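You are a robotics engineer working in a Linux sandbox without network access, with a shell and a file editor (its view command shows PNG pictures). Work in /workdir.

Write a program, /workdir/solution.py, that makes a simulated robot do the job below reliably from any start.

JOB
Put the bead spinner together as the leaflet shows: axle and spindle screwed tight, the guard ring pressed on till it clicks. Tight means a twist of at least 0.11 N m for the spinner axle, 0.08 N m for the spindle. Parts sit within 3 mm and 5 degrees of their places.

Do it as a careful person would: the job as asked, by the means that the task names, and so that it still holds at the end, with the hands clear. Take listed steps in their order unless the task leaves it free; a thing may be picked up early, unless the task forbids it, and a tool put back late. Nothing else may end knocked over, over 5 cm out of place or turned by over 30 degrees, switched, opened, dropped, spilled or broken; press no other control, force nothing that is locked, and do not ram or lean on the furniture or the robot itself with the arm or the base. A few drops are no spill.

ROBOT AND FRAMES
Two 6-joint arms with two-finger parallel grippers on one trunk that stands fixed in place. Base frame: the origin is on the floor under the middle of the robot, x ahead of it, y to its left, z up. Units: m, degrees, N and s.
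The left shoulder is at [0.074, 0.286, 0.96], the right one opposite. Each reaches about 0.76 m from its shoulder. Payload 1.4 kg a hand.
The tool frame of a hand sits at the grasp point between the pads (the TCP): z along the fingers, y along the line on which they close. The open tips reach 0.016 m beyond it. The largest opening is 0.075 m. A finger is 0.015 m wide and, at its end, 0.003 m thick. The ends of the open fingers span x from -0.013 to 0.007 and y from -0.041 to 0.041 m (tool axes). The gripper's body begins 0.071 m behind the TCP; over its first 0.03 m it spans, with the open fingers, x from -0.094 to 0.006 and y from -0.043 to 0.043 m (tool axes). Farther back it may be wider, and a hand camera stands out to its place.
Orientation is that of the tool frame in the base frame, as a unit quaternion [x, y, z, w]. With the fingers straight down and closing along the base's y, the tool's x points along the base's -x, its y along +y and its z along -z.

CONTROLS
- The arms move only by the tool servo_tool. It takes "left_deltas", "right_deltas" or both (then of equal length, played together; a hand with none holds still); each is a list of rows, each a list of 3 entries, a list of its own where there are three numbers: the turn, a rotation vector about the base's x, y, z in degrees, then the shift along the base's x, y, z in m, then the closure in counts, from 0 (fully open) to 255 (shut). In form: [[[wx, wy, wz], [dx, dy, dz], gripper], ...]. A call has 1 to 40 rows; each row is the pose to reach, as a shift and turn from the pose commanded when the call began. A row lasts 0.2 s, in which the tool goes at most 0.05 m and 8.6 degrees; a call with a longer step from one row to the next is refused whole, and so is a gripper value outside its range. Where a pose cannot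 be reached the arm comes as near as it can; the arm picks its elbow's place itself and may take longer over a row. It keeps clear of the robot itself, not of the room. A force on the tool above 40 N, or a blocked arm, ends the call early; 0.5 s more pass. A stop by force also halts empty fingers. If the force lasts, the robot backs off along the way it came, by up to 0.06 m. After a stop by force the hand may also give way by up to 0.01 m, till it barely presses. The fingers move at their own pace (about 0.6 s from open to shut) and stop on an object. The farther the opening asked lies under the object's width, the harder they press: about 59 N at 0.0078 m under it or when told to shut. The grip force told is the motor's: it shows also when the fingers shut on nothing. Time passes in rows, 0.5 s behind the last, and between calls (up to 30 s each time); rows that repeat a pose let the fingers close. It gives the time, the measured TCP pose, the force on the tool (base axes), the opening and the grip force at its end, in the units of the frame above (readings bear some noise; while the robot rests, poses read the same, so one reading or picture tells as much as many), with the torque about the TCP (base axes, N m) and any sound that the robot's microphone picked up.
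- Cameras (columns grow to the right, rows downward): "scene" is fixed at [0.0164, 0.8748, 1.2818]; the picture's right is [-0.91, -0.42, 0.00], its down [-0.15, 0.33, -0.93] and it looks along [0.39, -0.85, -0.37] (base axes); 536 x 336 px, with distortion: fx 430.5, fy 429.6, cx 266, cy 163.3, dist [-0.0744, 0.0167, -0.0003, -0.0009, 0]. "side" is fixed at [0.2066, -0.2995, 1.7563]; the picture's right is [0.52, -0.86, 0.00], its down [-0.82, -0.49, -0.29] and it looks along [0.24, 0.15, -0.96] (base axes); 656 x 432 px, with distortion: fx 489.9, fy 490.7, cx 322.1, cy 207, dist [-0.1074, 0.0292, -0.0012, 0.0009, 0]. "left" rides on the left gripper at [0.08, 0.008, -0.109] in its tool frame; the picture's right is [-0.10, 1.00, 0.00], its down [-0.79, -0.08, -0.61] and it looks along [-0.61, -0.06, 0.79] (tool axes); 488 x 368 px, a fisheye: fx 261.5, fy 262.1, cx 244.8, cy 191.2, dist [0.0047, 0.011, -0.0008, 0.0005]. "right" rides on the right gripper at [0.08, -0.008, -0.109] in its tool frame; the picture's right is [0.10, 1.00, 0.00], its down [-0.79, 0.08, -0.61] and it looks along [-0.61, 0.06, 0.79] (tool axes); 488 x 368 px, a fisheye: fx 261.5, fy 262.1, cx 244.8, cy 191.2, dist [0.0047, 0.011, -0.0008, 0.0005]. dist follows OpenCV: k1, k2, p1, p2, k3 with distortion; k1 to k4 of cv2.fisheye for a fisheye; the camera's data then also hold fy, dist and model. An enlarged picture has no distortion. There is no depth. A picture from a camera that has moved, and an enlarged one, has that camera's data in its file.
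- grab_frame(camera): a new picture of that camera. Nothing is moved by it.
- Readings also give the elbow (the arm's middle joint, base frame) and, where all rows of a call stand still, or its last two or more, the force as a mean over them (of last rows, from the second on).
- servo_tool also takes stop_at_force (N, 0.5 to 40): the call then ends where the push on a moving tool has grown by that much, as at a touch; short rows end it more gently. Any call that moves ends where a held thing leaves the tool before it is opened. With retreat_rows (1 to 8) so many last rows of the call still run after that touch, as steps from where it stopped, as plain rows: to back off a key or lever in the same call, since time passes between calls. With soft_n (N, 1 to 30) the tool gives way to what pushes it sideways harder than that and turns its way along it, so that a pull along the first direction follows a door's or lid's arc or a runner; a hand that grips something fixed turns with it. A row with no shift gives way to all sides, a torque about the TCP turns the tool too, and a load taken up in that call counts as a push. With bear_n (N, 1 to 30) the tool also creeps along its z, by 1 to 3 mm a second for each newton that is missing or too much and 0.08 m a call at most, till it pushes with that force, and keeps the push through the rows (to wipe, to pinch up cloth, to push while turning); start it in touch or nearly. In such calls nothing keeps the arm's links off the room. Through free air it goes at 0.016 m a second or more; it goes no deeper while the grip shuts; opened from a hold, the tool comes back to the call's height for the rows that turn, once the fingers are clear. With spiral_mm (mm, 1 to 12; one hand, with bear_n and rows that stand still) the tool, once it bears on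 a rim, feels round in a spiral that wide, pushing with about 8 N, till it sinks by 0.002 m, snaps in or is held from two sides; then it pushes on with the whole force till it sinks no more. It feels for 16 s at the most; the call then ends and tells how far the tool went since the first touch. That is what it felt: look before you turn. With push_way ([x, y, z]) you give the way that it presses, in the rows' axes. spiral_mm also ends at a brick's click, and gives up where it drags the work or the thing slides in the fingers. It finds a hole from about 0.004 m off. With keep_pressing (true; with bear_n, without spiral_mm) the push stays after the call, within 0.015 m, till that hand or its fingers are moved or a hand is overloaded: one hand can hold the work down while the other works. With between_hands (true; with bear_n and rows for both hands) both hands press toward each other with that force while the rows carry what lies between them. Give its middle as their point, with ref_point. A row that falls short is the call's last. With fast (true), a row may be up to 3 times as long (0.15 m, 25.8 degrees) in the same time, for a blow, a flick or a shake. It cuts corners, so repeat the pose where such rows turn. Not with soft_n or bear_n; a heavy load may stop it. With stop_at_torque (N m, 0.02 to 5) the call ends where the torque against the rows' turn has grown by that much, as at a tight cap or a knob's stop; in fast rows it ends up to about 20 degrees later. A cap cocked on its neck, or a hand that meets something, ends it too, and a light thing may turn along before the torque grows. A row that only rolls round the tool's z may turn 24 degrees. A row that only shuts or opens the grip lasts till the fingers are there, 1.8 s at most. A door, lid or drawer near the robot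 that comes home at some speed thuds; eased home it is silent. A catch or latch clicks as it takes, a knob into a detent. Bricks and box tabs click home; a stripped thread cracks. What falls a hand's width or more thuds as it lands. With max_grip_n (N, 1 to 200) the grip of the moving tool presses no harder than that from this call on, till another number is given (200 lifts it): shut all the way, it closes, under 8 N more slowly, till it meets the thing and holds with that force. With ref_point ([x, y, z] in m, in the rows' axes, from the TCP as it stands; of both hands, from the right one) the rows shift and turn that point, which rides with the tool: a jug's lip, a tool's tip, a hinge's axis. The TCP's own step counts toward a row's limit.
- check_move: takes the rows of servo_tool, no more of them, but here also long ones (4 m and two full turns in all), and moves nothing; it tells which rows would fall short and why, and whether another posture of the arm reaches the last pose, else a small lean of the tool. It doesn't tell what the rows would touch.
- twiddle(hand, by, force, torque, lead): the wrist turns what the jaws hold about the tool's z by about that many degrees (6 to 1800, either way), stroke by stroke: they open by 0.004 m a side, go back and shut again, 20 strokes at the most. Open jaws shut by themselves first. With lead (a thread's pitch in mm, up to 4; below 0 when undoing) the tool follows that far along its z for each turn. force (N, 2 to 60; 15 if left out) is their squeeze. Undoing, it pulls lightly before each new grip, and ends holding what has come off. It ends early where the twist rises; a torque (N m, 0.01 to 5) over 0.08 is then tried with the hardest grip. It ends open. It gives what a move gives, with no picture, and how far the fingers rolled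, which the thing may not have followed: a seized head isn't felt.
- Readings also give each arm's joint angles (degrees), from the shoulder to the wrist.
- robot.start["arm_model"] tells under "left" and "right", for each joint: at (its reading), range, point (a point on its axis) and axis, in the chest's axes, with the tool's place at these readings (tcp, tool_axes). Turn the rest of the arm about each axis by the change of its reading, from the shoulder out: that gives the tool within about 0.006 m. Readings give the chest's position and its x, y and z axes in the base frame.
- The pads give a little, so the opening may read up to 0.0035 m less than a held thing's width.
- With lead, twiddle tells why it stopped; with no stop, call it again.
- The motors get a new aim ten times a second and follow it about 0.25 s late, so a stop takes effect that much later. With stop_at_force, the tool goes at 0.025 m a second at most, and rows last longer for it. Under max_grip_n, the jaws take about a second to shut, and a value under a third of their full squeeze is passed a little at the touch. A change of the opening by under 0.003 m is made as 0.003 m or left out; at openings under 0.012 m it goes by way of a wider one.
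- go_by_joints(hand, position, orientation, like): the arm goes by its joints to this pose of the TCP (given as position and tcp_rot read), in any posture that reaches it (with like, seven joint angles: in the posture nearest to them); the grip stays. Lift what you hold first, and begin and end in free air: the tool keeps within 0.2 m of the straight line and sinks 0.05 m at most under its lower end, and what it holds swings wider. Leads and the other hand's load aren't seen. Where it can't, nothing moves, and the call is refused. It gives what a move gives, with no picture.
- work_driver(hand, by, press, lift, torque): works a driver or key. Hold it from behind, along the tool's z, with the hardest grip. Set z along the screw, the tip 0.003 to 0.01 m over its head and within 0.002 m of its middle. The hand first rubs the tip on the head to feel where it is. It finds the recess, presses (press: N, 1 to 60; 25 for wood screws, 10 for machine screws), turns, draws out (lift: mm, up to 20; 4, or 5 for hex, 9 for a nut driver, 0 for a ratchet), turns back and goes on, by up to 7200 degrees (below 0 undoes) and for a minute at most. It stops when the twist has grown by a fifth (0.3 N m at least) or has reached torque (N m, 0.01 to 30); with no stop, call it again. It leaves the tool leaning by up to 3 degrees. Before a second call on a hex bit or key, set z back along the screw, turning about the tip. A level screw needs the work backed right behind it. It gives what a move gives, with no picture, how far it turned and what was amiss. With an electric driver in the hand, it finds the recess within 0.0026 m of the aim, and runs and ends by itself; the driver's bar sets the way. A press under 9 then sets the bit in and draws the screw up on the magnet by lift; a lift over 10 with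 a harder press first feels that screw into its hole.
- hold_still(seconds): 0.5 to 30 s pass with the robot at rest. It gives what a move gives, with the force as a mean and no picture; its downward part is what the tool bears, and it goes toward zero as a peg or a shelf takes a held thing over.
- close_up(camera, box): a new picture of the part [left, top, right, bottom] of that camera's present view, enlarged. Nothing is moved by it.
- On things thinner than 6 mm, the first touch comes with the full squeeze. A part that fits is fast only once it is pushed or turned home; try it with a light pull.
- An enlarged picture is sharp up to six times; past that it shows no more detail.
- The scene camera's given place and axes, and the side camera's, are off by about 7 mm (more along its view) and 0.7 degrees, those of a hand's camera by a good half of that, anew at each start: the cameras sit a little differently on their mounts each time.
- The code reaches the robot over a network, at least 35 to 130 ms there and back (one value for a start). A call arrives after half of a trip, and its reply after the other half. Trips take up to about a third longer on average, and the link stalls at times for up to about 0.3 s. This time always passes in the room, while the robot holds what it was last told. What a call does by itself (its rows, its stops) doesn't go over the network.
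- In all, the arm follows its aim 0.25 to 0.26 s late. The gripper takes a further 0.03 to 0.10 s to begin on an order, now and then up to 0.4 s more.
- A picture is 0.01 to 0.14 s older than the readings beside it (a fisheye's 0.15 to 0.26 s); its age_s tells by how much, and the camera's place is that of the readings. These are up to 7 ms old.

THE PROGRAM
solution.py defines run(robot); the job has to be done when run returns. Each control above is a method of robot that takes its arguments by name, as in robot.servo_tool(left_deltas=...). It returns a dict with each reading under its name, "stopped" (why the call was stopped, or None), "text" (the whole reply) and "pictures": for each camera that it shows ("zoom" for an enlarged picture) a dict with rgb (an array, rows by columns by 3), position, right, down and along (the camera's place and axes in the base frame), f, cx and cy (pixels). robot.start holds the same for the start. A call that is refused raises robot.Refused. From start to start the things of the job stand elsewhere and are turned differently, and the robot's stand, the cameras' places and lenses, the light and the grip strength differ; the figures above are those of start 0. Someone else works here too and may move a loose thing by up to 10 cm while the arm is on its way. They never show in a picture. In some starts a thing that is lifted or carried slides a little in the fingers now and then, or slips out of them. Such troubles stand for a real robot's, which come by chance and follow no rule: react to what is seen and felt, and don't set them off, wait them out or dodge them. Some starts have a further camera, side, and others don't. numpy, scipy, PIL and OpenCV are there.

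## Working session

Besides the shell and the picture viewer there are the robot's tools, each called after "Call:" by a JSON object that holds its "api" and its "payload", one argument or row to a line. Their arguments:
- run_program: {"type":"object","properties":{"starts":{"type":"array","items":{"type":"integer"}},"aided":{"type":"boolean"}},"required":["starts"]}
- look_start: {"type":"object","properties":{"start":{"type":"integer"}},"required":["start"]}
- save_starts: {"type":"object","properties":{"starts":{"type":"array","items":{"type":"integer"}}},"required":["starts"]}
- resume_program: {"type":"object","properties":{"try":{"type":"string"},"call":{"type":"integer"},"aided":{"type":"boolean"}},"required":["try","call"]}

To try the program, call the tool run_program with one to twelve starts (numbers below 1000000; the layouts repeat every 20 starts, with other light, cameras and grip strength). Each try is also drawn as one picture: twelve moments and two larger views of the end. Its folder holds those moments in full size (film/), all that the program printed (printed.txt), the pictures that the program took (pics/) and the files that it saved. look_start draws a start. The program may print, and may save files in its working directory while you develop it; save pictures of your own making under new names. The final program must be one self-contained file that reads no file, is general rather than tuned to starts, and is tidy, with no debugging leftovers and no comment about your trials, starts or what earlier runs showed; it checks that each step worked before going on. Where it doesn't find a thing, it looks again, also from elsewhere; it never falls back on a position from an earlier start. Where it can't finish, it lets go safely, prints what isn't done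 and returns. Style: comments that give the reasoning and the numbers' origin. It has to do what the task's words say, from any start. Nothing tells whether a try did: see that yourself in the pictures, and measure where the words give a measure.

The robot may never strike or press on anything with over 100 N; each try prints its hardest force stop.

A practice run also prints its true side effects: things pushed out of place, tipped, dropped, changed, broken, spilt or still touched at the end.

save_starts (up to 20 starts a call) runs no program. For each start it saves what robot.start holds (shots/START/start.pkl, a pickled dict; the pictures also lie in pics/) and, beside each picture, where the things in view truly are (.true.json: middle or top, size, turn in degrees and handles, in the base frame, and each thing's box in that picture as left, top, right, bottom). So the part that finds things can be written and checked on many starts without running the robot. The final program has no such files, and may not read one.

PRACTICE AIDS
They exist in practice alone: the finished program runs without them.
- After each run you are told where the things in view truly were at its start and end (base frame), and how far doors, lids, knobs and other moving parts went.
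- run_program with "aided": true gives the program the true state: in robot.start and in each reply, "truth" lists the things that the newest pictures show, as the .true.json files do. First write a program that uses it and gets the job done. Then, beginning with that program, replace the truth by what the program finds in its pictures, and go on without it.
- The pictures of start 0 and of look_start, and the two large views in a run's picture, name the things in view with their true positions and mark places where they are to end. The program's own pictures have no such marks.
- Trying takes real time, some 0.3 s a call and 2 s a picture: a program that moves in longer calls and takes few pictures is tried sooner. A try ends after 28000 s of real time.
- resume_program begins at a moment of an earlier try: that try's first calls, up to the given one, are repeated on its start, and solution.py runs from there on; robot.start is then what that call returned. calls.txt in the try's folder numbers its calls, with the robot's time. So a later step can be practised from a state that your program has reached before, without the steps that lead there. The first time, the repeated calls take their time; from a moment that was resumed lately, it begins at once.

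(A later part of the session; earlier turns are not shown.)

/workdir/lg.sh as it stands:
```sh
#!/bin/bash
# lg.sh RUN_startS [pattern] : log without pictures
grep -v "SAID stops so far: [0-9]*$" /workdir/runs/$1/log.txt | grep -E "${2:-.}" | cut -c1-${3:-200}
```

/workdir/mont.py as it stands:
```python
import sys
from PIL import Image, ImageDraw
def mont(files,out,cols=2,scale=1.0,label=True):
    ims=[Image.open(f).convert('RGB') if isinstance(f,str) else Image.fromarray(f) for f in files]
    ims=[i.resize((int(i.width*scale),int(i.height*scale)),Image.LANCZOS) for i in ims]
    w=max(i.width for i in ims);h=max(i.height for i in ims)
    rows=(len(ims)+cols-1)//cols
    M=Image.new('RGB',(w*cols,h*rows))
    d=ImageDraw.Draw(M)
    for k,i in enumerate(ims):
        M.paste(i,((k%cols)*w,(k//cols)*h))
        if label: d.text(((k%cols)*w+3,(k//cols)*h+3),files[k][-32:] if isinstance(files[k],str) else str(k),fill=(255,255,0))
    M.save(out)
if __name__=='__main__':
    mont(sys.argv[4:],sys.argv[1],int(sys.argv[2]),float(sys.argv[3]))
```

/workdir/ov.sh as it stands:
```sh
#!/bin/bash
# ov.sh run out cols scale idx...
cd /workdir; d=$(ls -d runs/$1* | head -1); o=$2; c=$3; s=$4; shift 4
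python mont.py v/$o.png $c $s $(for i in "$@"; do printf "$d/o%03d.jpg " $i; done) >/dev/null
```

View /workdir/v/a.png

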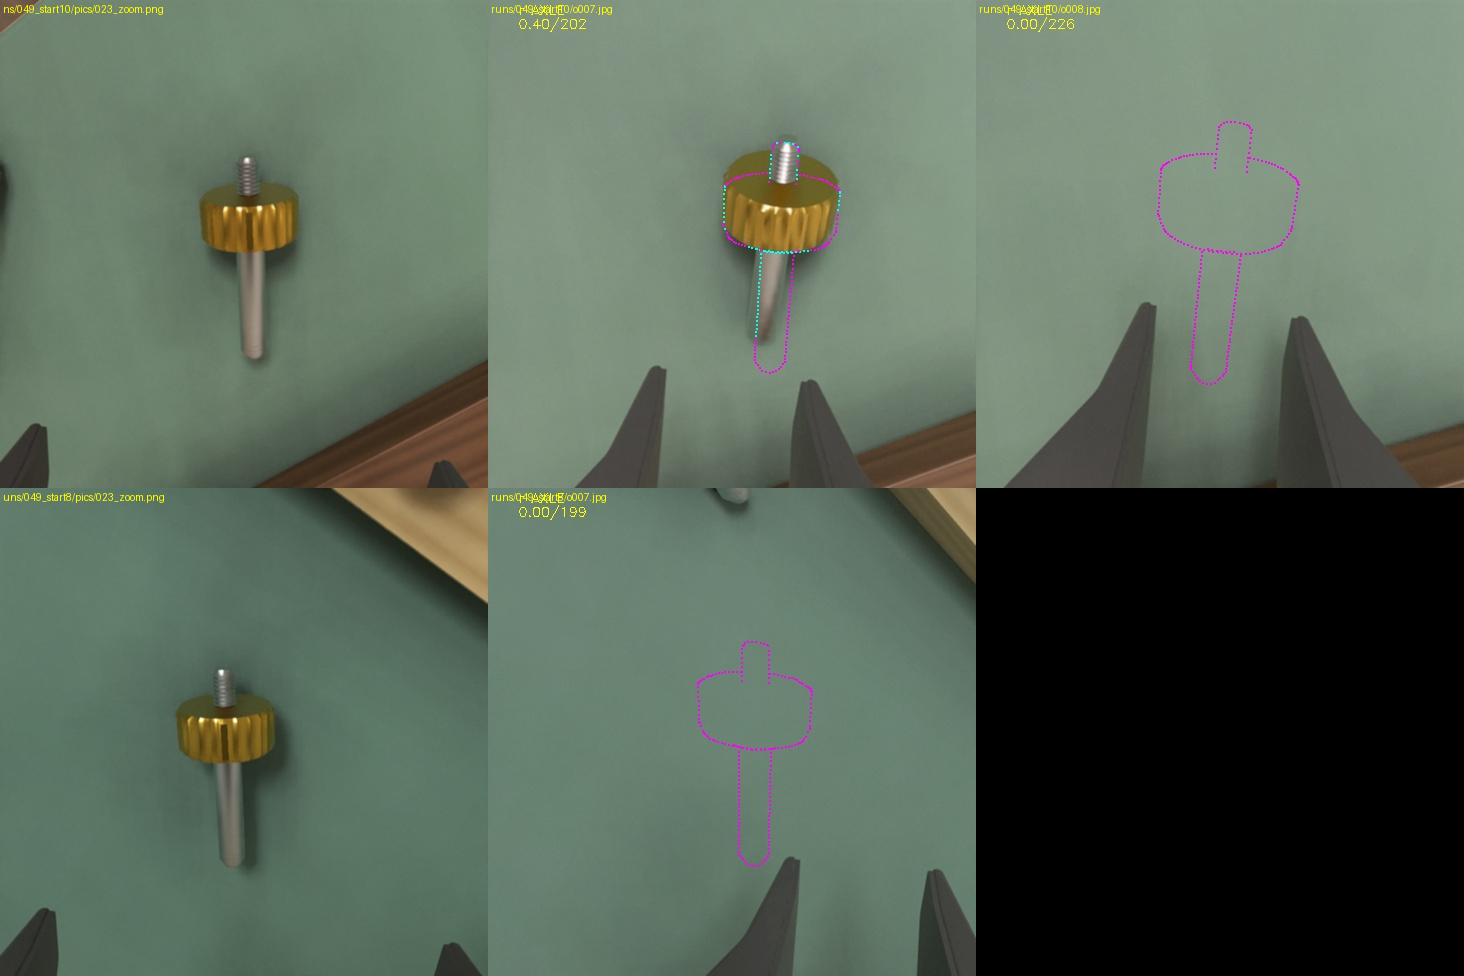

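```bash
cd /workdir && ./lg.sh 049_start9 . 220 | sed -n '/STEP 7/,$p' | head -120
```

```text
 297  549.7 STEP 7 press the guard ring on
 301  558.0   o078 l RING 0.95/337 s1.7 [ 4.   3.1 -3.1  0.9  0.4  0. ]
 304  560.5   o079 l RING 0.93/344 s1.3 [ 0.1 -1.1  0.8  0.9  0.4  0. ]
 305  562.5 AT guard ring left hd -69 lean 25 room 52 miss [-0.9  0.6 -0.4]
 306  564.8 shut left 0.003
 308  567.1   o080 l RING 0.91/292 s1.8 [ 1.4 -2.7  0.6  0.7  0.9  1. ]
 310  571.1   o081 l sight 0.62/74 s1.0 [ 0.3 -0.4 -0.5 -0.1  0.  -0.2]
 311  571.1   o082 l RING 0.98/305 s0.4 [-0.2 -0.  -0.1 -0.2  0.3 -0.1]
 316  577.0   o083 l BOWL 0.96/190 s1.5 [0.3 0.  0.7 0.6 0.3 0. ]
 317  577.0   o084 l RING 0.98/305 s0.1 [-0.  -0.   0.1 -0.1  0.  -0. ]
 321  580.7   o085 l BOWL 0.90/229 s0.4 [ 0.3 -0.1 -0.2 -0.1  0.   0. ]
 326  586.6 press 1.5 short [-0.8  1.  -0.9]
 329  590.3   o086 l sight 0.61/84 s0.9 [ 0.1 -0.3 -0.2 -0.1 -0.3  0.1]
 330  590.3   o087 l RING 0.93/375 s0.5 [-0.3  0.6  0.4  0.1  0.3 -0. ]
 330  590.3 CONFIRMED guard ring T:d ring [0.487, 0.088] y-124 t0 z0.803 T:r foot [0.485, 0.065] y-94 t0 z0.74
 334  597.4   o088 l RING 0.88/429 s0.4 [0.2 1.2 0.4 0.4 0.1 0. ]
 337  600.0   o089 l RING 0.92/385 s0.4 [ 0.1  0.5  0.   0.3  0.2 -0. ]
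 341  604.9 AT guard ring left hd -23 lean 10 room 32 miss [ 0.7 -1.1  2.8]
 343  607.5 push [ 0.5 -0.2 -4. ] felt [0.4, 0.0, 4.3] short [-0.3  0.7  0.   0.2 -0.   0.1] lead [12.4] T:d ring [0.486, 0.088] y-124 t2 z0.801
 344  608.4 push [ 0.8 -0.4 -6. ] felt [-2.0, 0.7, 6.3] short [-0.2  0.8 -0.3  0.2  0.1  0.1] lead [19.] T:d ring [0.486, 0.088] y-124 t2 z0.801
 345  609.4 push [ 1.1 -0.5 -8. ] felt [-1.0, 0.0, 7.9] short [-0.4  0.8 -0.8  0.2  0.1  0.1] lead [25.3] T:d ring [0.486, 0.088] y-124 t3 z0.8
 346  610.3 push [  1.4  -0.6 -10. ] felt [-1.9, 0.5, 10.3] short [-0.4  0.9 -1.5  0.3 -0.1  0.1] lead [31.5] T:d ring [0.486, 0.088] y-124 t3 z0.8
 347  611.2 push [  1.6  -0.7 -12. ] felt [-4.0, 0.1, 13.3] short [-0.7  1.2 -2.   0.3  0.1  0.1] lead [37.9] T:d ring [0.486, 0.088] y-124 t4 z0.799
 348  612.2 push [  1.9  -0.8 -14. ] felt [-3.3, 1.8, 15.1] short [-1.2  1.2 -2.7  0.4  0.4  0.1] lead [44.] T:d ring [0.486, 0.088] y-124 t5 z0.798
 349  613.1 push [  2.2  -1.  -16. ] felt [0.2, -0.8, 18.7] short [-1.4  1.2 -3.2  0.4  0.3  0.1] lead [50.4] T:d ring [0.486, 0.089] y-124 t5 z0.797
 350  614.1 SAID heard: snap
 350  614.1 push [  2.5  -1.1 -18. ] felt [-2.5, 0.8, 19.6] short [-1.6  1.7 -3.9  0.4  0.3  0.1] lead [56.5] T:d ring [0.485, 0.089] y-124 t4 z0.797
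 352  617.1   o090 l sight 0.76/154 s0.4 [ 0.   0.1  0.1  0.  -0.1 -0. ]
 353  617.1   o091 l RING 0.93/476 s0.4 [0.1 0.3 0.2 0.3 0.1 0. ]
 353  617.1 CONFIRMED guard ring T:d ring [0.487, 0.088] y-125 t0 z0.802 T:r foot [0.485, 0.065] y-94 t0 z0.74
 353  617.1 DUMP 8
 353  617.1 STEP 8 screw the spindle on
 355  623.0 INSPECTED spindle [368.3  40.5 749.9] 150 96 T:pindle [0.364, 0.042] y79 t97 z0.73
 361  636.8   o092 r SPINDLE 0.97/164 s1.4 [ 0.9  2.1 -1.8  1.5  3.2 -0.4]
 363  638.4   o093 r SPINDLE 0.91/182 s0.8 [ 1.  -0.7  0.7 -0.2 -0.5 -0.2]
 365  641.2 AT spindle right hd 150 lean 21 room 30 miss [ 0.1 -0.6 -0.8]
 366  644.1 shut right 0.0117
 368  646.4   o094 r SPINDLE 0.97/120 s2.0 [-0.8 -1.5  0.8 -0.2  0.2 -0.4]
 371  653.9   o095 r SPINDLE 0.98/128 s1.6 [-2.  -0.1 -0.5 -0.5  1.2  0.1]
 374  657.4   o096 r RING 0.67/225 s5.9 [ 2.6  2.9  5.3  0.1 -1.1  0. ]
 375  657.4   o097 r SPINDLE 0.97/128 s1.7 [-0.9  0.9 -0.2 -0.1  0.2  0.1]
 377  658.9   o098 r RING 0.81/245 s5.5 [ 2.9  3.1  5.2  0.  -0.1 -0. ]
 377  658.9 TROUBLE the place for the spindle is not to be seen [('screw_on_spindle', 1826), ('mount', 1683), ('put_in', 1620)]
 379  660.8   o099 r SPINDLE 0.95/126 s0.5 [ 0.3 -0.2 -0.1 -0.  -0.1 -0. ]
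 382  663.9   o100 r SPINDLE 0.97/126 s0.3 [-0.  -0.3 -0.2 -0.  -0.   0. ]
 384  666.5   o101 r RING 0.75/212 s5.9 [ 4.3  3.8  5.1 -0.3 -0.8 -0. ]
 385  666.5   o102 r SPINDLE 0.97/126 s0.0 [-0. -0. -0.  0. -0.  0.]
 390  671.0   o103 r RING 0.32/210 s3.0 [ 3.8 -2.  -2.4 -0.3  0.1 -0. ]
 395  677.0 press 1.5 short [ 3.9  3.3 11.1]
 397  679.0   o104 r SPINDLE 0.76/124 s0.7 [ 0.  -0.4 -0.1 -0.7  0.3 -0. ]
 402  683.0   o105 r RING 0.22/250 s3.4 [ 0.5  0.2  3.1  0.4 -0.3  0. ]
 407  688.7 press 1.5 short [ 3.9  2.5 10.8]
 409  690.6   o106 r SPINDLE 0.76/128 s0.6 [-0.4 -0.2  0.1  0.2  0.1  0.1]
 412  692.8   o107 r RING 0.24/222 s2.5 [-1.5 -0.9 -1.2 -0.4 -0.4  0. ]
 417  698.6 press 1.5 short [ 2.7  2.5 10.4]
 419  700.5   o108 r SPINDLE 0.88/124 s0.8 [-0.5 -0.9 -0.2 -0.8  0.3  0. ]
 424  704.4   o109 r RING 0.22/250 s3.4 [-2.  -0.2  1.1  1.  -0.8  0. ]
 429  710.4 press 1.5 short [ 3.1  4.3 10.4]
 431  712.4   o110 r SPINDLE 0.85/131 s1.2 [-1.1 -1.3 -0.4 -1.   0.9  0. ]
 436  716.3   o111 r RING 0.18/253 s1.5 [-1.2 -0.1  0.2  0.2 -0.3  0. ]
 441  722.3 press 1.5 short [2.2 1.7 8.9]
 443  724.3   o112 r SPINDLE 0.68/128 s1.2 [ 0.5  1.6  0.2  1.  -0.1 -0. ]
 448  728.3   o113 r RING 0.24/252 s2.0 [-1.7  0.2  0.1  0.4 -0.2  0. ]
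 453  734.0 press 1.5 short [3.5 3.5 9.6]
 455  736.0   o114 r SPINDLE 0.71/128 s0.7 [-0.2  0.2 -0.5  0.4 -0.1  0. ]
 460  740.0   o115 r RING 0.28/228 s3.4 [-2.   0.  -2.  -0.5 -0.8  0. ]
 465  746.3 SAID stopped in row 6 (right hand): the arm was blocked; the commanded pose is now the measured one
 465  746.3 TROUBLE stopped in row 6 (right hand): the arm was blocked; the commanded pose is now the measured one [('screw_on_spindle', 1826), ('mount', 1683), ('put_in', 1623), ('lower', 876), ('new', 2055), ('press', 
 471  760.7 press 1 short [-1.9  1.2  1.1]
 474  764.5 INSPECTED spindle [370.1  59.4 749.9] 150 96 T:pindle [0.364, 0.06] y87 t97 z0.731
 477  776.1 INSPECTED spindle [368.1  59.3 749.9] 150 96 T:pindle [0.364, 0.06] y87 t97 z0.731
 483  790.1   o116 r SPINDLE 0.94/166 s1.0 [ 2.3 -0.4 -0.4  1.4  2.6 -0.2]
 486  792.9   o117 r SPINDLE 0.91/180 s0.4 [-0.2  0.6  0.4 -0.3 -0.1 -0.1]
 490  797.7 AT spindle right hd 150 lean 27 room 33 miss [ 0.2 -1.3 -1.4]
 491  800.1 shut right 0.012
 493  802.5   o118 r SPINDLE 1.00/120 s2.0 [-1.6 -1.4 -0.  -0.   0.4 -0.8]
 496  809.5   o119 r SPINDLE 0.98/121 s1.4 [-1.  -1.7 -0.  -1.3  0.7  0. ]
 499  812.8   o120 r RING 0.75/267 s6.1 [ 2.9  5.4  5.4 -0.4 -0.4 -0. ]
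 500  812.8   o121 r SPINDLE 0.98/121 s0.3 [-0.2 -0.2  0.1 -0.3  0.2  0. ]
 502  814.4   o122 r RING 0.72/233 s5.8 [ 3.3  4.6  5.2  0.  -0.5 -0. ]
 502  814.4 TROUBLE the place for the spindle is not to be seen [('screw_on_spindle', 1826), ('mount', 1683), ('put_in', 1620)]
 506  826.1   o123 l sight 0.91/76 s0.5 [-0.6  1.3  0.   0.1 -0.1 -0.2]
 508  829.5   o124 l sight 0.71/114 s0.9 [ 0.9  1.1 -0.2 -0.  -0.  -0.1]
 510  833.4   o125 l sight 0.68/101 s1.8 [ 0.7 -2.  -1.1 -0.1 -0.  -0.3]
 513  843.1   o126 r sight 0.81/108 s1.2 [-0.7 -0.5  0.4  0.  -0.1 -0.1]
 515  846.3   o127 r sight 0.58/84 s0.7 [ 0.4  0.4 -0.3  0.   0.1  0.1]
 517  850.2 FOUND foot [491.7  62. ] -94 rack [472.4 -82.9] pindle None needle (556, -82, 769, 0, 0)
 518  850.2   o128 r SPINDLE 0.99/121 s0.3 [-0.  -0.3  0.2 -0.1  0.1  0.1]
 521  860.7   o129 r SPINDLE 0.98/121 s0.3 [ 0.3  0.   0.1 -0.1 -0.2  0. ]
 526  866.6   o130 r RING 0.78/241 s5.3 [2.  2.4 5.2 0.1 0.2 0. ]
 527  866.6   o131 r SPINDLE 0.98/121 s0.1 [-0.1  0.   0.  -0.   0.   0. ]
 530  869.3   o132 r RING 0.77/261 s5.0 [1.3 2.5 4.9 0.1 0.1 0. ]
 530  869.3 TROUBLE the place for the spindle is not to be seen [('screw_on_spindle', 1826), ('mount', 1683), ('put_in', 1620)]
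 534  880.8 press 1 short [-0.2  1.   0.1]
 537  884.3 INSPECTED spindle [371.5  58.8 749.9] 150 96 T:pindle [0.365, 0.06] y-151 t97 z0.731
 540  895.8 INSPECTED spindle [369.2  57.3 749.9] 150 96 T:pindle [0.365, 0.06] y-151 t97 z0.731
 545  908.8   o133 r SPINDLE 0.99/164 s1.2 [ 1.1  2.4 -1.9  1.2  2.7 -0.2]
 547  910.4   o134 r SPINDLE 0.90/182 s0.7 [ 1.4 -1.5  0.4  0.3 -0.  -0.2]
 548  912.3 AT spindle right hd 150 lean 21 room 31 miss [-0.1 -0.6 -1.1]
 549  914.3 shut right 0.012
 551  916.6   o135 r SPINDLE 0.99/118 s1.9 [-1.1 -1.   0.9 -0.1  0.2 -0.2]
 554  923.6   o136 r SPINDLE 0.81/126 s0.7 [ 0.2 -0.9 -0.2 -0.4 -0.2  0. ]
 559  929.4   o137 r RING 0.89/202 s5.2 [ 4.   1.1  4.4 -0.3 -1.  -0. ]
 560  929.4   o138 r SPINDLE 0.79/126 s0.5 [-0.3 -0.2  0.  -0.4  0.1  0. ]
 564  933.0   o139 r RING 0.85/246 s4.6 [ 3.7  1.9  3.9  0.1 -0.8 -0. ]
 564  933.0 TROUBLE the place for the spindle is not to be seen [('screw_on_spindle', 1826), ('mount', 1683), ('put_in', 1620)]
 566  935.0   o140 r SPINDLE 0.80/127 s1.0 [-0.1 -0.4 -0.7  0.3 -0.1  0. ]
 569  939.1   o141 r SPINDLE 0.98/124 s0.9 [-1.1 -0.3 -0.1 -0.1  1.  -0. ]
 572  942.6   o142 r RING 0.86/212 s4.8 [ 2.8  3.5  4.5 -0.   0.2 -0. ]
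 573  942.6   o143 r SPINDLE 0.96/125 s0.7 [-0.7  0.2  0.2 -0.2  0.3  0. ]
 575  944.2   o144 r RING 0.78/241 s4.8 [ 1.9  3.7  4.5  0.1 -0.1 -0. ]
 575  944.2 TROUBLE the place for the spindle is not to be seen [('screw_on_spindle', 1826), ('mount', 1683), ('put_in', 1620)]
 580  957.3 press 1 short [-0.8 -1.1  0.2]
 583  961.0 INSPECTED spindle [370.4  56.5 749.9] 149 96 T:pindle [0.364, 0.058] y-152 t97 z0.732
 583  961.0 DUMP end
```

```bash
cd /workdir && ./lg.sh 049_start4 . 220 | sed -n '/STEP 1/,/STEP 2/p' | head -120; cat src/f_bench.py
```

```text
  16   35.6 STEP 1 screw the axle in
  18   67.8 INSPECTED axle [ 487.  -323.5  753. ] -32 89 T:r axle [0.484, -0.325] y-15 t90 z0.74
  22   75.4   o007 r AXLE 0.62/200 s1.2 [ 4.3 -2.1  1.7  0.5  0.7 -1.4]
  24   77.1   o008 r AXLE 0.72/227 s0.4 [ 0.6 -0.5  0.4  0.   0.  -0.2]
  26   80.1 AT axle right hd -32 lean 4 room 28 miss [-0.1 -0.6 -0.4]
  27   82.1 shut right 0.0066
  28   84.8 SAID stopped in row 9 (right hand): the held thing left the tool; the commanded pose is now the measured one
  28   84.8 TROUBLE stopped in row 9 (right hand): the held thing left the tool; the commanded pose is now the measured one [('screw_in_axle', 1759), ('stand_axle_up', 1749), ('holder_of', 1665), ('fetch', 1528), ('take'
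  33   96.1   o009 l sight 0.84/166 s3.2 [-0.2 -3.5  0.3  0.3 -0.1  1. ]
  35   99.7   o010 l sight 0.93/126 s2.1 [ 0.5 -0.8 -0.7  0.2 -0.3 -0.1]
  37  102.0   o011 l sight 0.91/96 s1.0 [ 0.2  0.4 -0.  -0.2  0.2 -0.4]
  40  110.4   o012 r sight 0.73/154 s1.2 [ 0.2  0.8  0.1 -0.3 -0.1 -0.1]
  42  115.3   o013 r sight 0.70/137 s1.8 [ 1.2  0.5 -0.4  0.4  0.5  0.5]
  44  119.3   o014 r sight 0.83/81 s0.8 [ 0.7  0.7 -0.7  0.1  0.1  0. ]
  44  119.3 FOUND foot [ 542.7 -108.1] -93 rack [ 519.5 -235.2] axle (519, -335, 750, -33, 104) earing (433, -229, 768, 0, 0) sleeve (472, -234, 773, 0, 0) earing (515, -232, 768, 0, 0) bowl (576, 109, 769, 0, 0) d ring 
  46  150.6 INSPECTED axle [ 520.  -335.8  753. ] -37 89 T:r axle [0.515, -0.33] y53 t105 z0.727
  50  161.1   o015 r AXLE 0.32/179 s1.1 [ 4.2 -3.4 -1.4  0.1  0.2  4. ]
  52  162.7   o016 r AXLE 0.31/208 s1.0 [-0.6 -0.4  0.9  0.1  0.1  3.3]
  53  164.7 AT axle right hd -37 lean 20 room 62 miss [-0.4  0.4 -0.2]
  54  166.4 shut right 0.0248
  58  175.0 press 1 short [1.2 0.8 6.5]
  61  178.7 INSPECTED axle [ 470.7 -297.4  750.1] -85 104 T:r axle [0.463, -0.291] y-7 t105 z0.726
  65  184.1   o017 r AXLE 0.59/204 s1.3 [ 0.9  1.9  1.2  1.   0.  -4.5]
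  67  185.7   o018 r AXLE 0.70/218 s0.5 [ 0.3 -0.7  0.4  0.2 -0.   0.7]
  69  188.8 AT axle right hd -85 lean 19 room 39 miss [ 1.  -0.3 -0.5]
  70  190.7 shut right 0.0066
  72  193.1   o019 r AXLE 0.82/151 s1.3 [ 0.9  0.8 -0.2 -1.2 -0.1 -0.2]
  74  200.2   o020 r sight 0.93/196 s1.2 [0.4 0.  0.  0.1 0.1 0.3]
  75  200.2   o021 r AXLE 0.79/151 s1.1 [-0.8  0.6 -0.   0.  -0.1  0. ]
  78  202.5   o022 r FOOT 0.93/103 s2.3 [ 1.2 -0.9  1.1  0.7 -0.3  0.3]
  79  202.5   o023 r AXLE 0.79/156 s0.6 [-0.3  0.  -0.  -0.1 -0.3  0. ]
  81  204.0   o024 r FOOT 0.98/118 s1.6 [ 0.1  0.3  1.1 -0.2  0.3 -0.4]
  86  209.6 press 1.5 short [-1.3 -0.9  0.4]
  92  219.2   o025 r AXLE 0.64/156 s0.7 [ 3.1 -0.8  0.9  0.4  0.2  0. ]
  94  220.8   o026 r AXLE 0.68/213 s0.7 [-0.4  0.1  0.5  0.5 -0.3 -0. ]
  95  222.9 AT axle right hd 9 lean 35 room 74 miss [-0.2  0.8 -0.8]
  96  224.8 shut right 0.0063
  98  227.2   o027 r AXLE 0.76/157 s0.7 [ 0.8  0.4  0.6 -0.1  0.3 -0. ]
 100  229.4   o028 r sight 0.96/220 s1.1 [ 0.3  0.4  0.1 -0.1  0.2  0. ]
 101  229.4   o029 r AXLE 0.78/158 s0.4 [ 0.3  0.3 -0.3  0.3 -0.1 -0. ]
 104  231.6   o030 r FOOT 0.99/107 s1.5 [ 0.5  1.3  0.1 -0.1  0.5  0. ]
 105  231.6   o031 r AXLE 0.76/158 s0.8 [ 0.5  0.4 -0.5  0.4 -0.2 -0. ]
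 108  234.0   o032 r FOOT 0.99/115 s1.2 [ 0.9 -0.5  0.3  0.1 -0.2 -0.1]
 111  237.7 press 1.5 short [-0.5  0.6  0.4]
 114  241.4   o033 r sight 0.98/122 s1.1 [-0.1  0.1  0.1 -0.1  0.  -0.1]
 115  241.4   o034 r AXLE 0.69/183 s0.5 [ 0.6  0.8 -0.3 -0.   0.1  0. ]
 115  241.4 CONFIRMED axle T:r axle [0.535, -0.08] y127 t0 z0.756 T:r foot [0.534, -0.103] y-93 t0 z0.74
 120  248.9   o035 r AXLE 0.74/163 s0.6 [-1.8  2.1  0.9  0.4 -0.1 -0. ]
 123  251.4   o036 r AXLE 0.71/212 s1.0 [-1.   2.   0.1  0.6  0.1  0. ]
 126  255.5 AT axle right hd 89 lean 30 room 33 miss [-1.   0.1  0.7]
 146  412.3   o037 r sight 1.00/112 s5.6 [-5.   4.8  0.  -0.2  0.2 -4.2]
 147  412.3   o038 r AXLE 0.66/194 s0.6 [-0.6  0.4  0.2  0.  -0.4  0. ]
 147  412.3 CONFIRMED axle T:r axle [0.532, -0.077] y122 t0 z0.752 T:r foot [0.529, -0.1] y-97 t0 z0.74
 152  419.8   o039 r AXLE 0.62/171 s0.5 [-1.   1.4  0.6  0.3  0.2  0. ]
 155  422.4   o040 r AXLE 0.67/212 s0.8 [-0.1  0.2  0.6  0.5  0.3  0. ]
 156  424.3 AT axle right hd 29 lean 20 room 41 miss [1.  0.5 0.5]
 160  428.5 twist 4 0.05 T:r axle [0.532, -0.077] y122 t0 z0.752 T:r foot [0.529, -0.1] y-97 t0 z0.74
 161  429.8 shut right 0.0245
 162  431.4 twist 1 0.18 T:r axle [0.531, -0.075] y121 t0 z0.752 T:r foot [0.527, -0.098] y-99 t0 z0.74
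 163  432.4 twist 1 0.53 T:r axle [0.531, -0.075] y121 t0 z0.752 T:r foot [0.527, -0.098] y-99 t0 z0.74
 166  435.5 twist 4 0.45 T:r axle [0.531, -0.075] y121 t0 z0.752 T:r foot [0.527, -0.098] y-99 t0 z0.74
 170  440.8   o041 r sight 0.99/204 s0.9 [-1.3  0.4  0.  -0.   0.1 -1.7]
 171  440.8   o042 r AXLE 0.60/215 s0.7 [ 1.1  0.7 -0.4  0.1  0.2  0. ]
 171  440.8 CONFIRMED axle T:r axle [0.531, -0.075] y121 t0 z0.752 T:r foot [0.527, -0.098] y-99 t0 z0.74
 171  440.8 DUMP 2
 171  440.8 STEP 2 slide the first bearing on


# ---------------------------------------------------------------- the kit, and ways to hold it

def grip(point, lean, pad):
    """A part's pose in the tool frame when that point of the pads lies on this point of the part
    (both in mm) and the fingers lean so far from the part's axis."""
    return inv(pose(np.array(point) * MM, leaning(0, lean)) @ pose(-np.array(pad) * MM))


class Part:
    """A part of the kit, with its seat in the foot's frame, the ways (tilt, level) in which it may
    rest, its width in the grips in which it can be put in, and its slot in the rack; all in mm."""

    def __init__(self, name, shape, seat, rests, width, grips, waist=None, slot=None):
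        self.name, self.shape, self.seat = name, shape, np.array(seat) * MM
        self.rests = [resting(shape, *rest) for rest in rests]
        self.width, self.grips = width * MM, grips
        self.opening = min(self.width + 18 * MM, 0.052)
        self.waist = waist             # height and width at which to take it when it lies
        self.slot = slot and np.array(slot) * MM
        self.bulk, self.standoff = shape.surface(4 * MM)[0], 0.055
        self.place = None              # its pose while it is loose and in no hand, if that is known
        self.mounted, self.proud = False, 0.0
        self.threaded, self.fast = False, False        # fast: it can no longer be lifted off
        self.base = None               # the part to measure its place from, if not the foot


def kit():
    """The parts in the leaflet's order. Levels: 15 on the rack, 20.5 on the foot."""
    def bearing(name, seat, slot):
        # On the bare table only the very ends of the fingers can take it.
        return Part(name, BEARING, (-23, 0, seat), [(0, 0), (0, 15), (0, 25)], 22,
                    [grip((0, 0, 3.5), lean, (1, 0, 11)) for lean in (0, 10, 20, 30, 40)]
                    + [grip((0, 0, 5), lean, (2, 0, 14)) for lean in (0, 15, 30)], slot=(slot, 0, 25))

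    # A lying axle only just balances on its collar; once moved, it tips onto its shaft.
    axle = Part("axle", AXLE, (-23, 0, 12), [(105, 0), (90, 0), (105, 20.5), (0, 12)], 7,
                [grip((0, 0, 40), lean, (0, 0, 9)) for lean in (25, 35, 45, 55)], (14.4, 26))
    # The sleeve is taken high up, for its pedestal in the rack is as wide as it is.
    sleeve = Part("sleeve", SLEEVE, (-23, 0, 41), [(0, 0), (0, 25), (90, 0), (90, 20.5)], 14,
                  [grip((0, 0, 12.5), lean, (1, 0, 11)) for lean in (0, 10, 20, 30, 40)]
                  + [grip((0, 0, 8), 68, (0, 0, 12))], (8, 14), (-48, 0, 25))
    bowl = Part("bowl", BOWL, (-23, 0, 34), [(0, 0)], 34,
                [grip((0, 0, 40), lean, (0, 0, 8)) for lean in (5, 15, 25, 35, 45)])
    ring = Part("guard ring", RING, (-23, 0, 62), [(0, 0)], 3.6,
                [grip((0, side * 37.7, 15.5), lean, (3.5, 0, 17.5))
                 for side in (1, -1) for lean in (5, 15, 25, 35, 45)])
    # The spindle lies on the table, so it is taken across and ends up in level fingers.
    spindle = Part("spindle", SPINDLE, (-23, 0, 82), [(97, 0), (97, 20.5)], 12.8,
                   [grip((0, 0, 50), lean, (0, 0, 11.5)) for lean in (70, 73, 76)], (44, 13.3))
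    spindle.base, axle.threaded, spindle.threaded = ring, True, True
    needle = Part("needle", NEEDLE, (63, 0, 5), [(90, 0), (90, 20.5), (0, 4)], 12,
                  [grip((0, 0, 38), lean, (0, 0, 11)) for lean in (15, 30, 45, 55)]
                  + [grip((0, 0, 38), 57, (-2, 0, 13.5))], (25, 12), (81, 0, 4))
    # The fingers must pass the hook, whichever way it points.
    needle.bulk = np.vstack([needle.bulk, STEM] + [HOOK[::4] @ rot(Z, a) for a in range(0, 360, 20)])
    needle.opening, needle.standoff = 0.056, 0.085
    return (axle, bearing("first bearing", 34, -90), sleeve, bearing("second bearing", 57, -6), bowl,
            ring, spindle, needle)


# ---------------------------------------------------------------- choosing poses

@functools.cache
def gripper(opening):
    """Points on the fingers, the gripper's body, the wrist and the camera, in the tool frame."""
    plate = np.array([(x, y, z) for z in np.linspace(FINGER_Z[0], TIP, 17)
                      for sweep_x in [np.interp(z, FINGER_Z, FINGER_SWEEP)]
                      for x in np.linspace(sweep_x, FINGER_EDGE, int((FINGER_EDGE - sweep_x) / 0.006) + 2)
                      for y in (0, np.interp(z, FINGER_Z, FINGER_BACK))]) + opening / 2 * Y
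    solids = [((-0.094, -0.045, -0.14), (0.006, 0.045, -0.066)),
              ((-0.08, -0.035, -0.2), (-0.01, 0.035, -0.14)),
              ((0.006, -0.022, -0.124), (0.094, 0.022, -0.094))]
    return np.vstack([plate, plate * [1, -1, 1]] + [box(*np.array(s), 0.012) for s in solids])


def all_round(place, turns=range(-180, 180, 10)):
    """A part's pose, turned about the part's own axis."""
    return [place @ pose(r=rot(Z, turn)) for turn in turns]


class Space:
    """What is in the way, as a cloud of points, and how hard the hand is to push down there."""

    # The front of the robot's own platform, with the margin that the robot keeps from it.
    PLATFORM = box(np.array([0.16, -0.44, 0.72]), np.array([0.175, 0.44, 0.84]), 8 * MM)
    FAR = 0.03

    def __init__(self, clouds, push, shunned):
        self.tree, self.push, self.shunned = cKDTree(np.vstack([self.PLATFORM, *clouds])), push, shunned

    def distance(self, points):
        return min(self.FAR, self.tree.query(points, distance_upper_bound=self.FAR)[0].min())

    def clearance(self, tool, opening):
        """How far the hand stays from things and from the table, which the tips may come near."""
        points = gripper(round(opening, 3))
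        placed = carry(tool, points)
        over_table = (placed[:, 2] - TABLE + 3 * MM * (points[:, 2] > 0.008)).min()
        return over_table if over_table < 4 * MM else min(over_table, self.distance(placed))

    def cost(self, side, tool, opening, rise=0.0):
        """What speaks against a pose and the way up from it: joints near their limits, things near
        the hand, a soft arm, and earlier failures. Points are about 4 mm apart, so anything nearer may be touching."""
        room = joint_room(side, tool)
        if room > 2 and rise:
            room = min(room, joint_room(side, raised(tool, rise)) + 3)
        gap = self.clearance(tool, opening) if room > 2 else 0
        if gap < 4 * MM:
            return np.inf
        # An aim more than about 0.125 m ahead of the tool counts as a blocked arm.
        q = joints_for(side, tool)
        ahead = np.linalg.norm((chain(side, q + lead(side, q, -self.push * Z, PAD))[0] - tool)[:3, 3])
        failures = sum(side == arm and np.linalg.norm(difference(tool, there) / np.repeat([0.1, 25], 3)) < 1
                       for arm, there in self.shunned)
        return (np.exp((2 - room) / 10) + 1.5 * np.exp((4 * MM - gap) / (5 * MM)) + (ahead / 0.075) ** 3
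                + 0.4 * failures)

    def ways(self, side, places, held, opening, rise=0.0):
        """(cost, tool pose) for a part in one grip at each of these places."""
        return [(self.cost(side, place @ inv(held), opening, rise), place @ inv(held)) for place in places]

    def longest_stroke(self, sides, place, grips, opening, most, rise=0.055, apart_from=None):
        """The best clockwise stroke about a standing part: (cost, side, first tool pose, degrees).
        Another hand's pose may be given; the arms then need 65 degrees between their headings."""
        strokes = []
        for side, held in itertools.product(sides, grips):
            costs, tools = zip(*self.ways(side, all_round(pose(place[:3, 3])), held, opening, rise))
            if apart_from is not None:
                costs = [cost if ARM_SIGN[side] * (bearing_of(tool[:3, 2]) - bearing_of(apart_from[:3, 2])) > 65
                         else np.inf for cost, tool in zip(costs, tools)]
            for first, steps in itertools.product(range(len(costs)), range(3, most // 10 + 1)):
                if steps <= first:
                    strokes.append((max(costs[first - steps:first + 1]) + 1.2 * most / (10 * steps),
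                                    side, tools[first], 10 * steps))
        return cheapest(strokes, "no arm has room to turn it" if apart_from is None else None)


def cheapest(options, lack=None):
    """The option whose first entry, its cost, is least; Trouble or None if none is possible."""
    best = min(options, key=lambda option: option[0], default=[np.inf])
    if np.isfinite(best[0]):
        return best
    if lack:
        raise Trouble(lack)


def lookouts(side, point, turn, distance):
    """Tool poses from which a point shows in the half of the picture that the fingers leave free,
    the steepest first."""
    axes = [leaning(bearing_of(point - ARM_BASE[side]) + turn, lean) for lean in range(0, 60, 5)]
    tools = [pose(point - r @ ([0.08, 0, -0.109] + distance * rot(Y, -19) @ Z), r) for r in axes]
    return [tool for tool in tools if joint_room(side, tool) > 5 and tool[0, 3] > 0.2]


PARKED = {"left": pose([0.22, 0.42, 0.98], leaning(30, 0)),
          "right": pose([0.22, -0.42, 0.98], leaning(-30, 0))}
OTHER = {"left": "right", "right": "left"}
ACROSS = range(-30, 40, 10)       # how far the fingers may be tipped across a lying part
```

```bash
cd /workdir && ./ov.sh 049_start9 a 3 1 96 98 103 105 137 139; cat src/d_hands.py
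```

```text
# ---------------------------------------------------------------- knowing where the hands are

class Calibration:
    """A Kalman filter for what the joint readings lack, with the foot as its landmark.

    Each arm has six lasting joint offsets and six that come from play and change as the joint
    moves. The last three entries are the foot's x, y and yaw."""

    # Spreads in degrees. The tool is read much better in place than in direction, so the offsets
    # that tip it come with others that keep it where it is.
    LASTING = np.array([0.6, 0.5, 0.5, 0.9, 1.4, 2.5])
    TIPPING = np.array([-0.4, 1.25, -1.05, 1.45, 0, 0])
    PLAY = np.array([0.25, 0.2, 0.2, 0.3, 0.5, 0.8])
    FIRST = {"left": 0, "right": 12}

    def __init__(self):
        self.state = np.zeros(27)
        self.cov = np.diag(np.r_[self.LASTING, self.PLAY, self.LASTING, self.PLAY, 1, 1, 90] ** 2)
        for i in self.FIRST.values():
            self.cov[i:i + 6, i:i + 6] += np.outer(self.TIPPING, self.TIPPING)

    @property
    def foot(self):
        return pose([*self.state[24:26], TABLE], rot(Z, self.state[26]))

    def error(self, side, play=1):
        i = self.FIRST[side]
        return self.state[i:i + 6] + play * self.state[i + 6:i + 12]

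    def joints_moved(self, side, travel):
        i = np.arange(6) + self.FIRST[side] + 6
        keep = np.ones(27)
        keep[i] = np.exp(-travel / 3)
        self.state *= keep
        self.cov *= np.outer(keep, keep)
        self.cov[i, i] += self.PLAY ** 2 * (1 - keep[i] ** 2)

    def foot_may_have_moved(self, shift, turn):
        self.cov[24:, 24:] += np.diag([shift, shift, turn]) ** 2

    def foot_is_near(self, place):
        self.state[24:] = *place[:2, 3], bearing_of(place[:3, 0])
        self.cov[24:], self.cov[:, 24:] = 0, 0
        self.foot_may_have_moved(0.01, 4)

    def slopes(self, hand, place):
        """How a thing's place, as this hand sees it, hangs on the hand's joint errors."""
        slope, back = np.zeros((6, 27)), inv(hand.tool) @ place
        for j, i in enumerate(self.FIRST[hand.side] + np.arange(6)):
            nudged = chain(hand.side, hand.joints + 0.01 * np.eye(6)[j])[0]
            slope[:, i] = slope[:, i + 6] = -100 * difference(place, nudged @ back)
        return slope

    def foot_slopes(self, hand):
        slope = self.slopes(hand, self.foot)
        slope[[0, 1, 5], [24, 25, 26]] = 1
        return slope

    def foot_spread(self, hand):
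        """How far from its expected pose this hand may find the foot, generously."""
        slope = self.foot_slopes(hand)
        return 2 * slope @ self.cov @ slope.T + spread(1 * MM, 0.4)

    def observe(self, hand, fit):
        """Take in a fit of the foot, and move the fit along with the hand's new estimate."""
        before, slope = hand.tool, self.foot_slopes(hand)
        noise = np.linalg.inv(fit.information + fit.prior) + spread(0.2 * MM, 0.2)
        gap = difference(self.foot, fit.pose)
        if gap @ np.linalg.solve(slope @ self.cov @ slope.T + noise, gap) > 40:
            self.foot_may_have_moved(np.linalg.norm(gap[:2]), abs(gap[5]))
        gain = self.cov @ slope.T @ np.linalg.inv(slope @ self.cov @ slope.T + noise)
        self.state += gain @ gap
        self.cov -= gain @ slope @ self.cov
        fit.view.tool = hand.tool
        fit.pose = hand.tool @ inv(before) @ fit.pose


def eased(steps):
    """Shares of a way, one a row, that begin and end slowly with at most 1 / steps in a row."""
    n = max(1, int(np.ceil(1.3 * steps)))
    s = np.arange(1, n + 1) / n
    return s - 0.3 * np.sin(2 * np.pi * s) / (2 * np.pi)


def straight(start, end, step=0.02, turn_step=5.0):
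    d = difference(start, end)
    steps = max(np.linalg.norm(d[:3]) / step, np.linalg.norm(d[3:]) / turn_step)
    return [moved(start, s * d) for s in eased(steps)]


def arc(start, centre, degrees):
    """Poses of a turn about the upright through a point."""
    return [turned(start, rot(Z, s * degrees), centre) for s in eased(abs(degrees) / 8)]


def sweep(side, corners):
    """Poses on a way through these joint angles. Joints that turn evenly stay in their ranges."""
    way = [corners[0]] * 2
    for a, b in zip(corners, corners[1:]):
        probe = [chain(side, q)[0] for q in np.linspace(a, b, 7)]
        d = 6 * np.array([difference(*pair) for pair in zip(probe, probe[1:])]).reshape(-1, 2, 3)
        rows = (np.linalg.norm(d, axis=2).max(0) / [0.04, 7.5]).max()
        way += list(np.linspace(a, b, int(np.ceil(rows)) + 1)[1:])
    way += [corners[-1]] * 2
    return [chain(side, np.mean(way[i:i + 3], axis=0))[0] for i in range(len(way) - 2)]


def overhead(side, t, level):
    """Joint angles over a pose at this height, drawn back and tipped as far as the arm needs."""
    up, back = raised(t, max(0.0, level - t[2, 3])), unit((ARM_BASE[side] - t[:3, 3]) * [1, 1, 0])
    for pull in np.arange(0, 0.3, 0.005):
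        q = joints_for(side, shifted(up, pull * back))
        if q is not None and q[2] > JOINT_RANGE[2, 0]:
            return np.clip(q, *JOINT_RANGE.T)
    return joints_for(side, t)


# N m for a radian between a joint and its aim, measured by pressing on the table.
STIFFNESS = np.array([70, 70, 65, 9, 5.5, 4.5])


def lead(side, q, force, at):
    """How far the joints' aims must be ahead for a point of the tool to push with this force."""
    if np.linalg.norm(force) < 1e-6:
        return 0.0
    point = [carry(chain(side, q + d)[0], at) for d in np.r_[np.zeros((1, 6)), 0.01 * np.eye(6)]]
    return np.degrees((point[1:] - point[0]) @ force / np.radians(0.01) / STIFFNESS)


class Hand:
    """One arm with its gripper and camera. All poses are true ones, as far as they are known."""

    # A moving joint trails its aim by so many degrees.
    FRICTION = np.array([0.1, 0.38, 0.08, 0.18, 0.2, 0.15])

    def __init__(self, robot, side, calibration):
        self.robot, self.side, self.calibration = robot, side, calibration
        self.read, self.reply = None, robot.start
        self.take(robot.start)
        picture = robot.start["pictures"][side]
        self.given_mount = self.mount = inv(chain(side, self.read)[0]) @ camera_pose(picture)
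        self.tint = table_tint(picture["rgb"])
        self.mount_support = 0.0
        self.part, self.held = None, np.eye(4)         # what it carries, and its pose in the tool frame
        self.held_support = None                       # how well that pose was last seen
        self.closure = round(255 * max(0.0, 1 - self.opening / WIDEST))
        # A joint's aim is the angle wanted, plus its sag, its friction and the load it is to bear.
        self.aim, self.wanted, self.rows = self.read, self.read, []
        self.sag, self.slack, self.push = np.zeros(6), np.zeros(6), np.zeros(3)
        self.find_mount(picture)

    # -- readings

    def take(self, reply):
        self.reply, self.opening = reply, reply[self.side + "_gripper_width"]
        self.note(pose(reply[self.side + "_position"],
                       Rotation.from_quat(reply[self.side + "_tcp_rot"]).as_matrix()))

    def note(self, read_pose):
        read = joints_for(self.side, read_pose)
        if self.read is not None:
            self.calibration.joints_moved(self.side, np.maximum(abs(read - self.read) - 0.1, 0))
        self.read = read

    @property
    def joints(self):
        return self.read + self.calibration.error(self.side)

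    @property
    def tool(self):
        return chain(self.side, self.joints)[0]

    # -- the camera

    def find_mount(self, picture):
        """The fingers are in every picture; where they show tells how the camera really sits."""
        view = View(picture, self.tint, np.eye(4), self.given_mount, None)
        for depth in (0, -5 * MM, 5 * MM):
            fit = Fit(view, Fingers(self.opening), pose(depth * unit(-view.mount[:3, 3])),
                      spread(4 * MM, 0.3))
            if fit.support > self.mount_support:
                self.mount, self.mount_support = inv(fit.pose) @ self.given_mount, fit.support

    def picture(self, at=None, radius=0.0):
        """The whole view, or an enlarged one of what lies within the radius of a point."""
        if at is None:
            picture = self.robot.grab_frame(camera=self.side)["pictures"][self.side]
        else:
            lens = self.robot.start["pictures"][self.side]
            size = np.array(lens["rgb"].shape[1::-1])
            p = carry(inv(self.tool @ self.mount), at)
            half = np.clip(lens["f"] * radius / np.linalg.norm(p), 40, 150)
            middle = np.clip(to_pixels(lens, p), half, size - half)
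            corners = [int(v) for v in (*(middle - half), *(middle + half))]
            picture = self.robot.close_up(camera=self.side, box=corners)["pictures"]["zoom"]
        self.note(camera_pose(picture) @ inv(self.given_mount))
        return View(picture, self.tint, self.tool, self.mount, self.opening)

    # -- moving

    def queue(self, path, push=np.zeros(3), at=np.zeros(3)):
        """Add a row for each pose, in which that point of the tool pushes with that force."""
        change = push - self.push
        rising = int(np.ceil(np.linalg.norm(change) / 3))            # 3 N in a row
        error = self.calibration.error(self.side)
        way = [joints_for(self.side, t) for t in path + path[-1:] * (rising - len(path))]
        if any(q is None for q in way):
            raise Trouble(f"the {self.side} arm cannot reach there")
        for i, q in enumerate(way):
            travel, self.wanted = q - error - self.wanted, q - error
            trail = np.sign(travel) * self.FRICTION
            self.slack = trail + (self.slack - trail) * np.exp(-abs(travel) / 0.15)
            if i < rising:
                self.push = self.push + change / rising
            self.rows.append((self.wanted + self.sag + self.slack + lead(self.side, q, self.push, at),
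                              self.closure))

    def queue_grip(self, width):
        """Add a row that only opens or shuts; it lasts till the fingers are there. The gripper's
        motor shakes the joints free, so their aims must first lose the share for friction."""
        aim, self.slack = (self.rows[-1][0] if self.rows else self.aim) - self.slack, np.zeros(6)
        self.rows.append((aim, self.closure))
        self.closure = round(255 * (1 - width / WIDEST))
        self.rows.append((aim, self.closure))

    def play(self, **options):
        """Send the rows, within the limits of a row and of a call, and a last one to come to rest."""
        rows, self.rows = self.rows + self.rows[-1:], []
        poses, closures = [chain(self.side, self.aim)[0]], [None]
        for aim, closure in rows:
            last = poses[-1]
            d = difference(last, chain(self.side, aim)[0])
            n = int(max(np.linalg.norm(d[:3]) / 0.048, np.linalg.norm(d[3:]) / 8.4)) + 1
            poses += [moved(last, d * (i + 1) / n) for i in range(n)]
            closures += [closure] * n
        for first in range(0, len(poses) - 1, 40):
            deltas = [self.row(poses[first], poses[i], closures[i])
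                      for i in range(first + 1, min(first + 41, len(poses)))]
            self.take(self.robot.servo_tool(**{self.side + "_deltas": deltas}, **options))
            if self.reply["stopped"] or "out of reach" in self.reply["text"]:
                self.wanted, self.aim, self.sag, self.push = self.read, self.read, np.zeros(6), np.zeros(3)
                self.closure = deltas[0][2]
                raise Trouble(self.reply["stopped"] or f"the {self.side} arm fell short")
        self.aim = rows[-1][0]
        if "leant on" in self.reply["text"]:
            raise Trouble(f"the {self.side} arm touches something")

    @staticmethod
    def row(start, end, closure):
        d = difference(start, end)
        return [d[3:].tolist(), d[:3].tolist(), closure]

    @property
    def meant(self):
        """The pose that the tool was last sent to."""
        return chain(self.side, self.wanted + self.calibration.error(self.side))[0]

    def follow(self, path):
        """Go through poses in free air; what the tool then misses its pose by is put down to sag.
        Part of a small miss is chance, and is not worth correcting."""
        self.queue(path)
        self.play()
        miss = self.wanted - self.read
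        sag = self.sag + miss - 0.4 * np.clip(miss, -0.4, 0.4)
        # More than 2 degrees is no sag: after a stop, the robot's aim is not quite known.
        self.sag = np.clip(sag, -2, 2)
        self.aim = self.aim - (sag - self.sag)

    def press(self, path, force, at, slant=0.0):
        """Go through poses while a point of the tool pushes down so hard, and by a share of that ahead."""
        self.queue(path, force * (slant * np.cross(path[-1][:3, 1], Z) - Z), at)
        self.play()

    def lower(self, target, force, at, slant=0.0):
        """Go down to a pose, and only there begin to push: in free air, a push moves the tool aside."""
        self.queue(straight(self.meant, target, 3 * MM))
        self.press([target], force, at, slant)

    def go(self, target, step=0.02):
        self.follow(straight(self.meant, target, step))

    def settle(self, target, within=1.0 * MM, step=0.02):
        """Go to a pose and correct what the readings show to be left."""
        for _ in range(4):
            self.go(target, step)
            if np.linalg.norm(difference(self.tool, target)[:3] * [1, 1, 0.5]) < within:
                break

    def open(self, width):
        """Take the load off where the tool has got to, and open."""
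        self.queue([self.tool if self.push.any() else self.meant])
        self.queue_grip(width)
        self.play()

    def shut(self, squeeze):
        self.queue_grip(0)
        self.play(max_grip_n=squeeze)

    @property
    def is_holding(self):
        return self.closure == 255 and self.opening > 1.8 * MM       # shut on nothing, it reads 1 mm

    def holds(self, width):
        """Whether something this wide is gripped. The pads give, so the opening reads less."""
        return self.is_holding and width - 4 * MM < self.opening < width + 2 * MM

    def twist(self, readings):
        """The torque against a clockwise turn, friction included, as a mean of several readings."""
        replies = [self.reply] + [self.robot.hold_still(seconds=0.5) for _ in range(readings - 1)]
        return np.mean([reply[self.side + "_wrist_torque"][2] for reply in replies])
```

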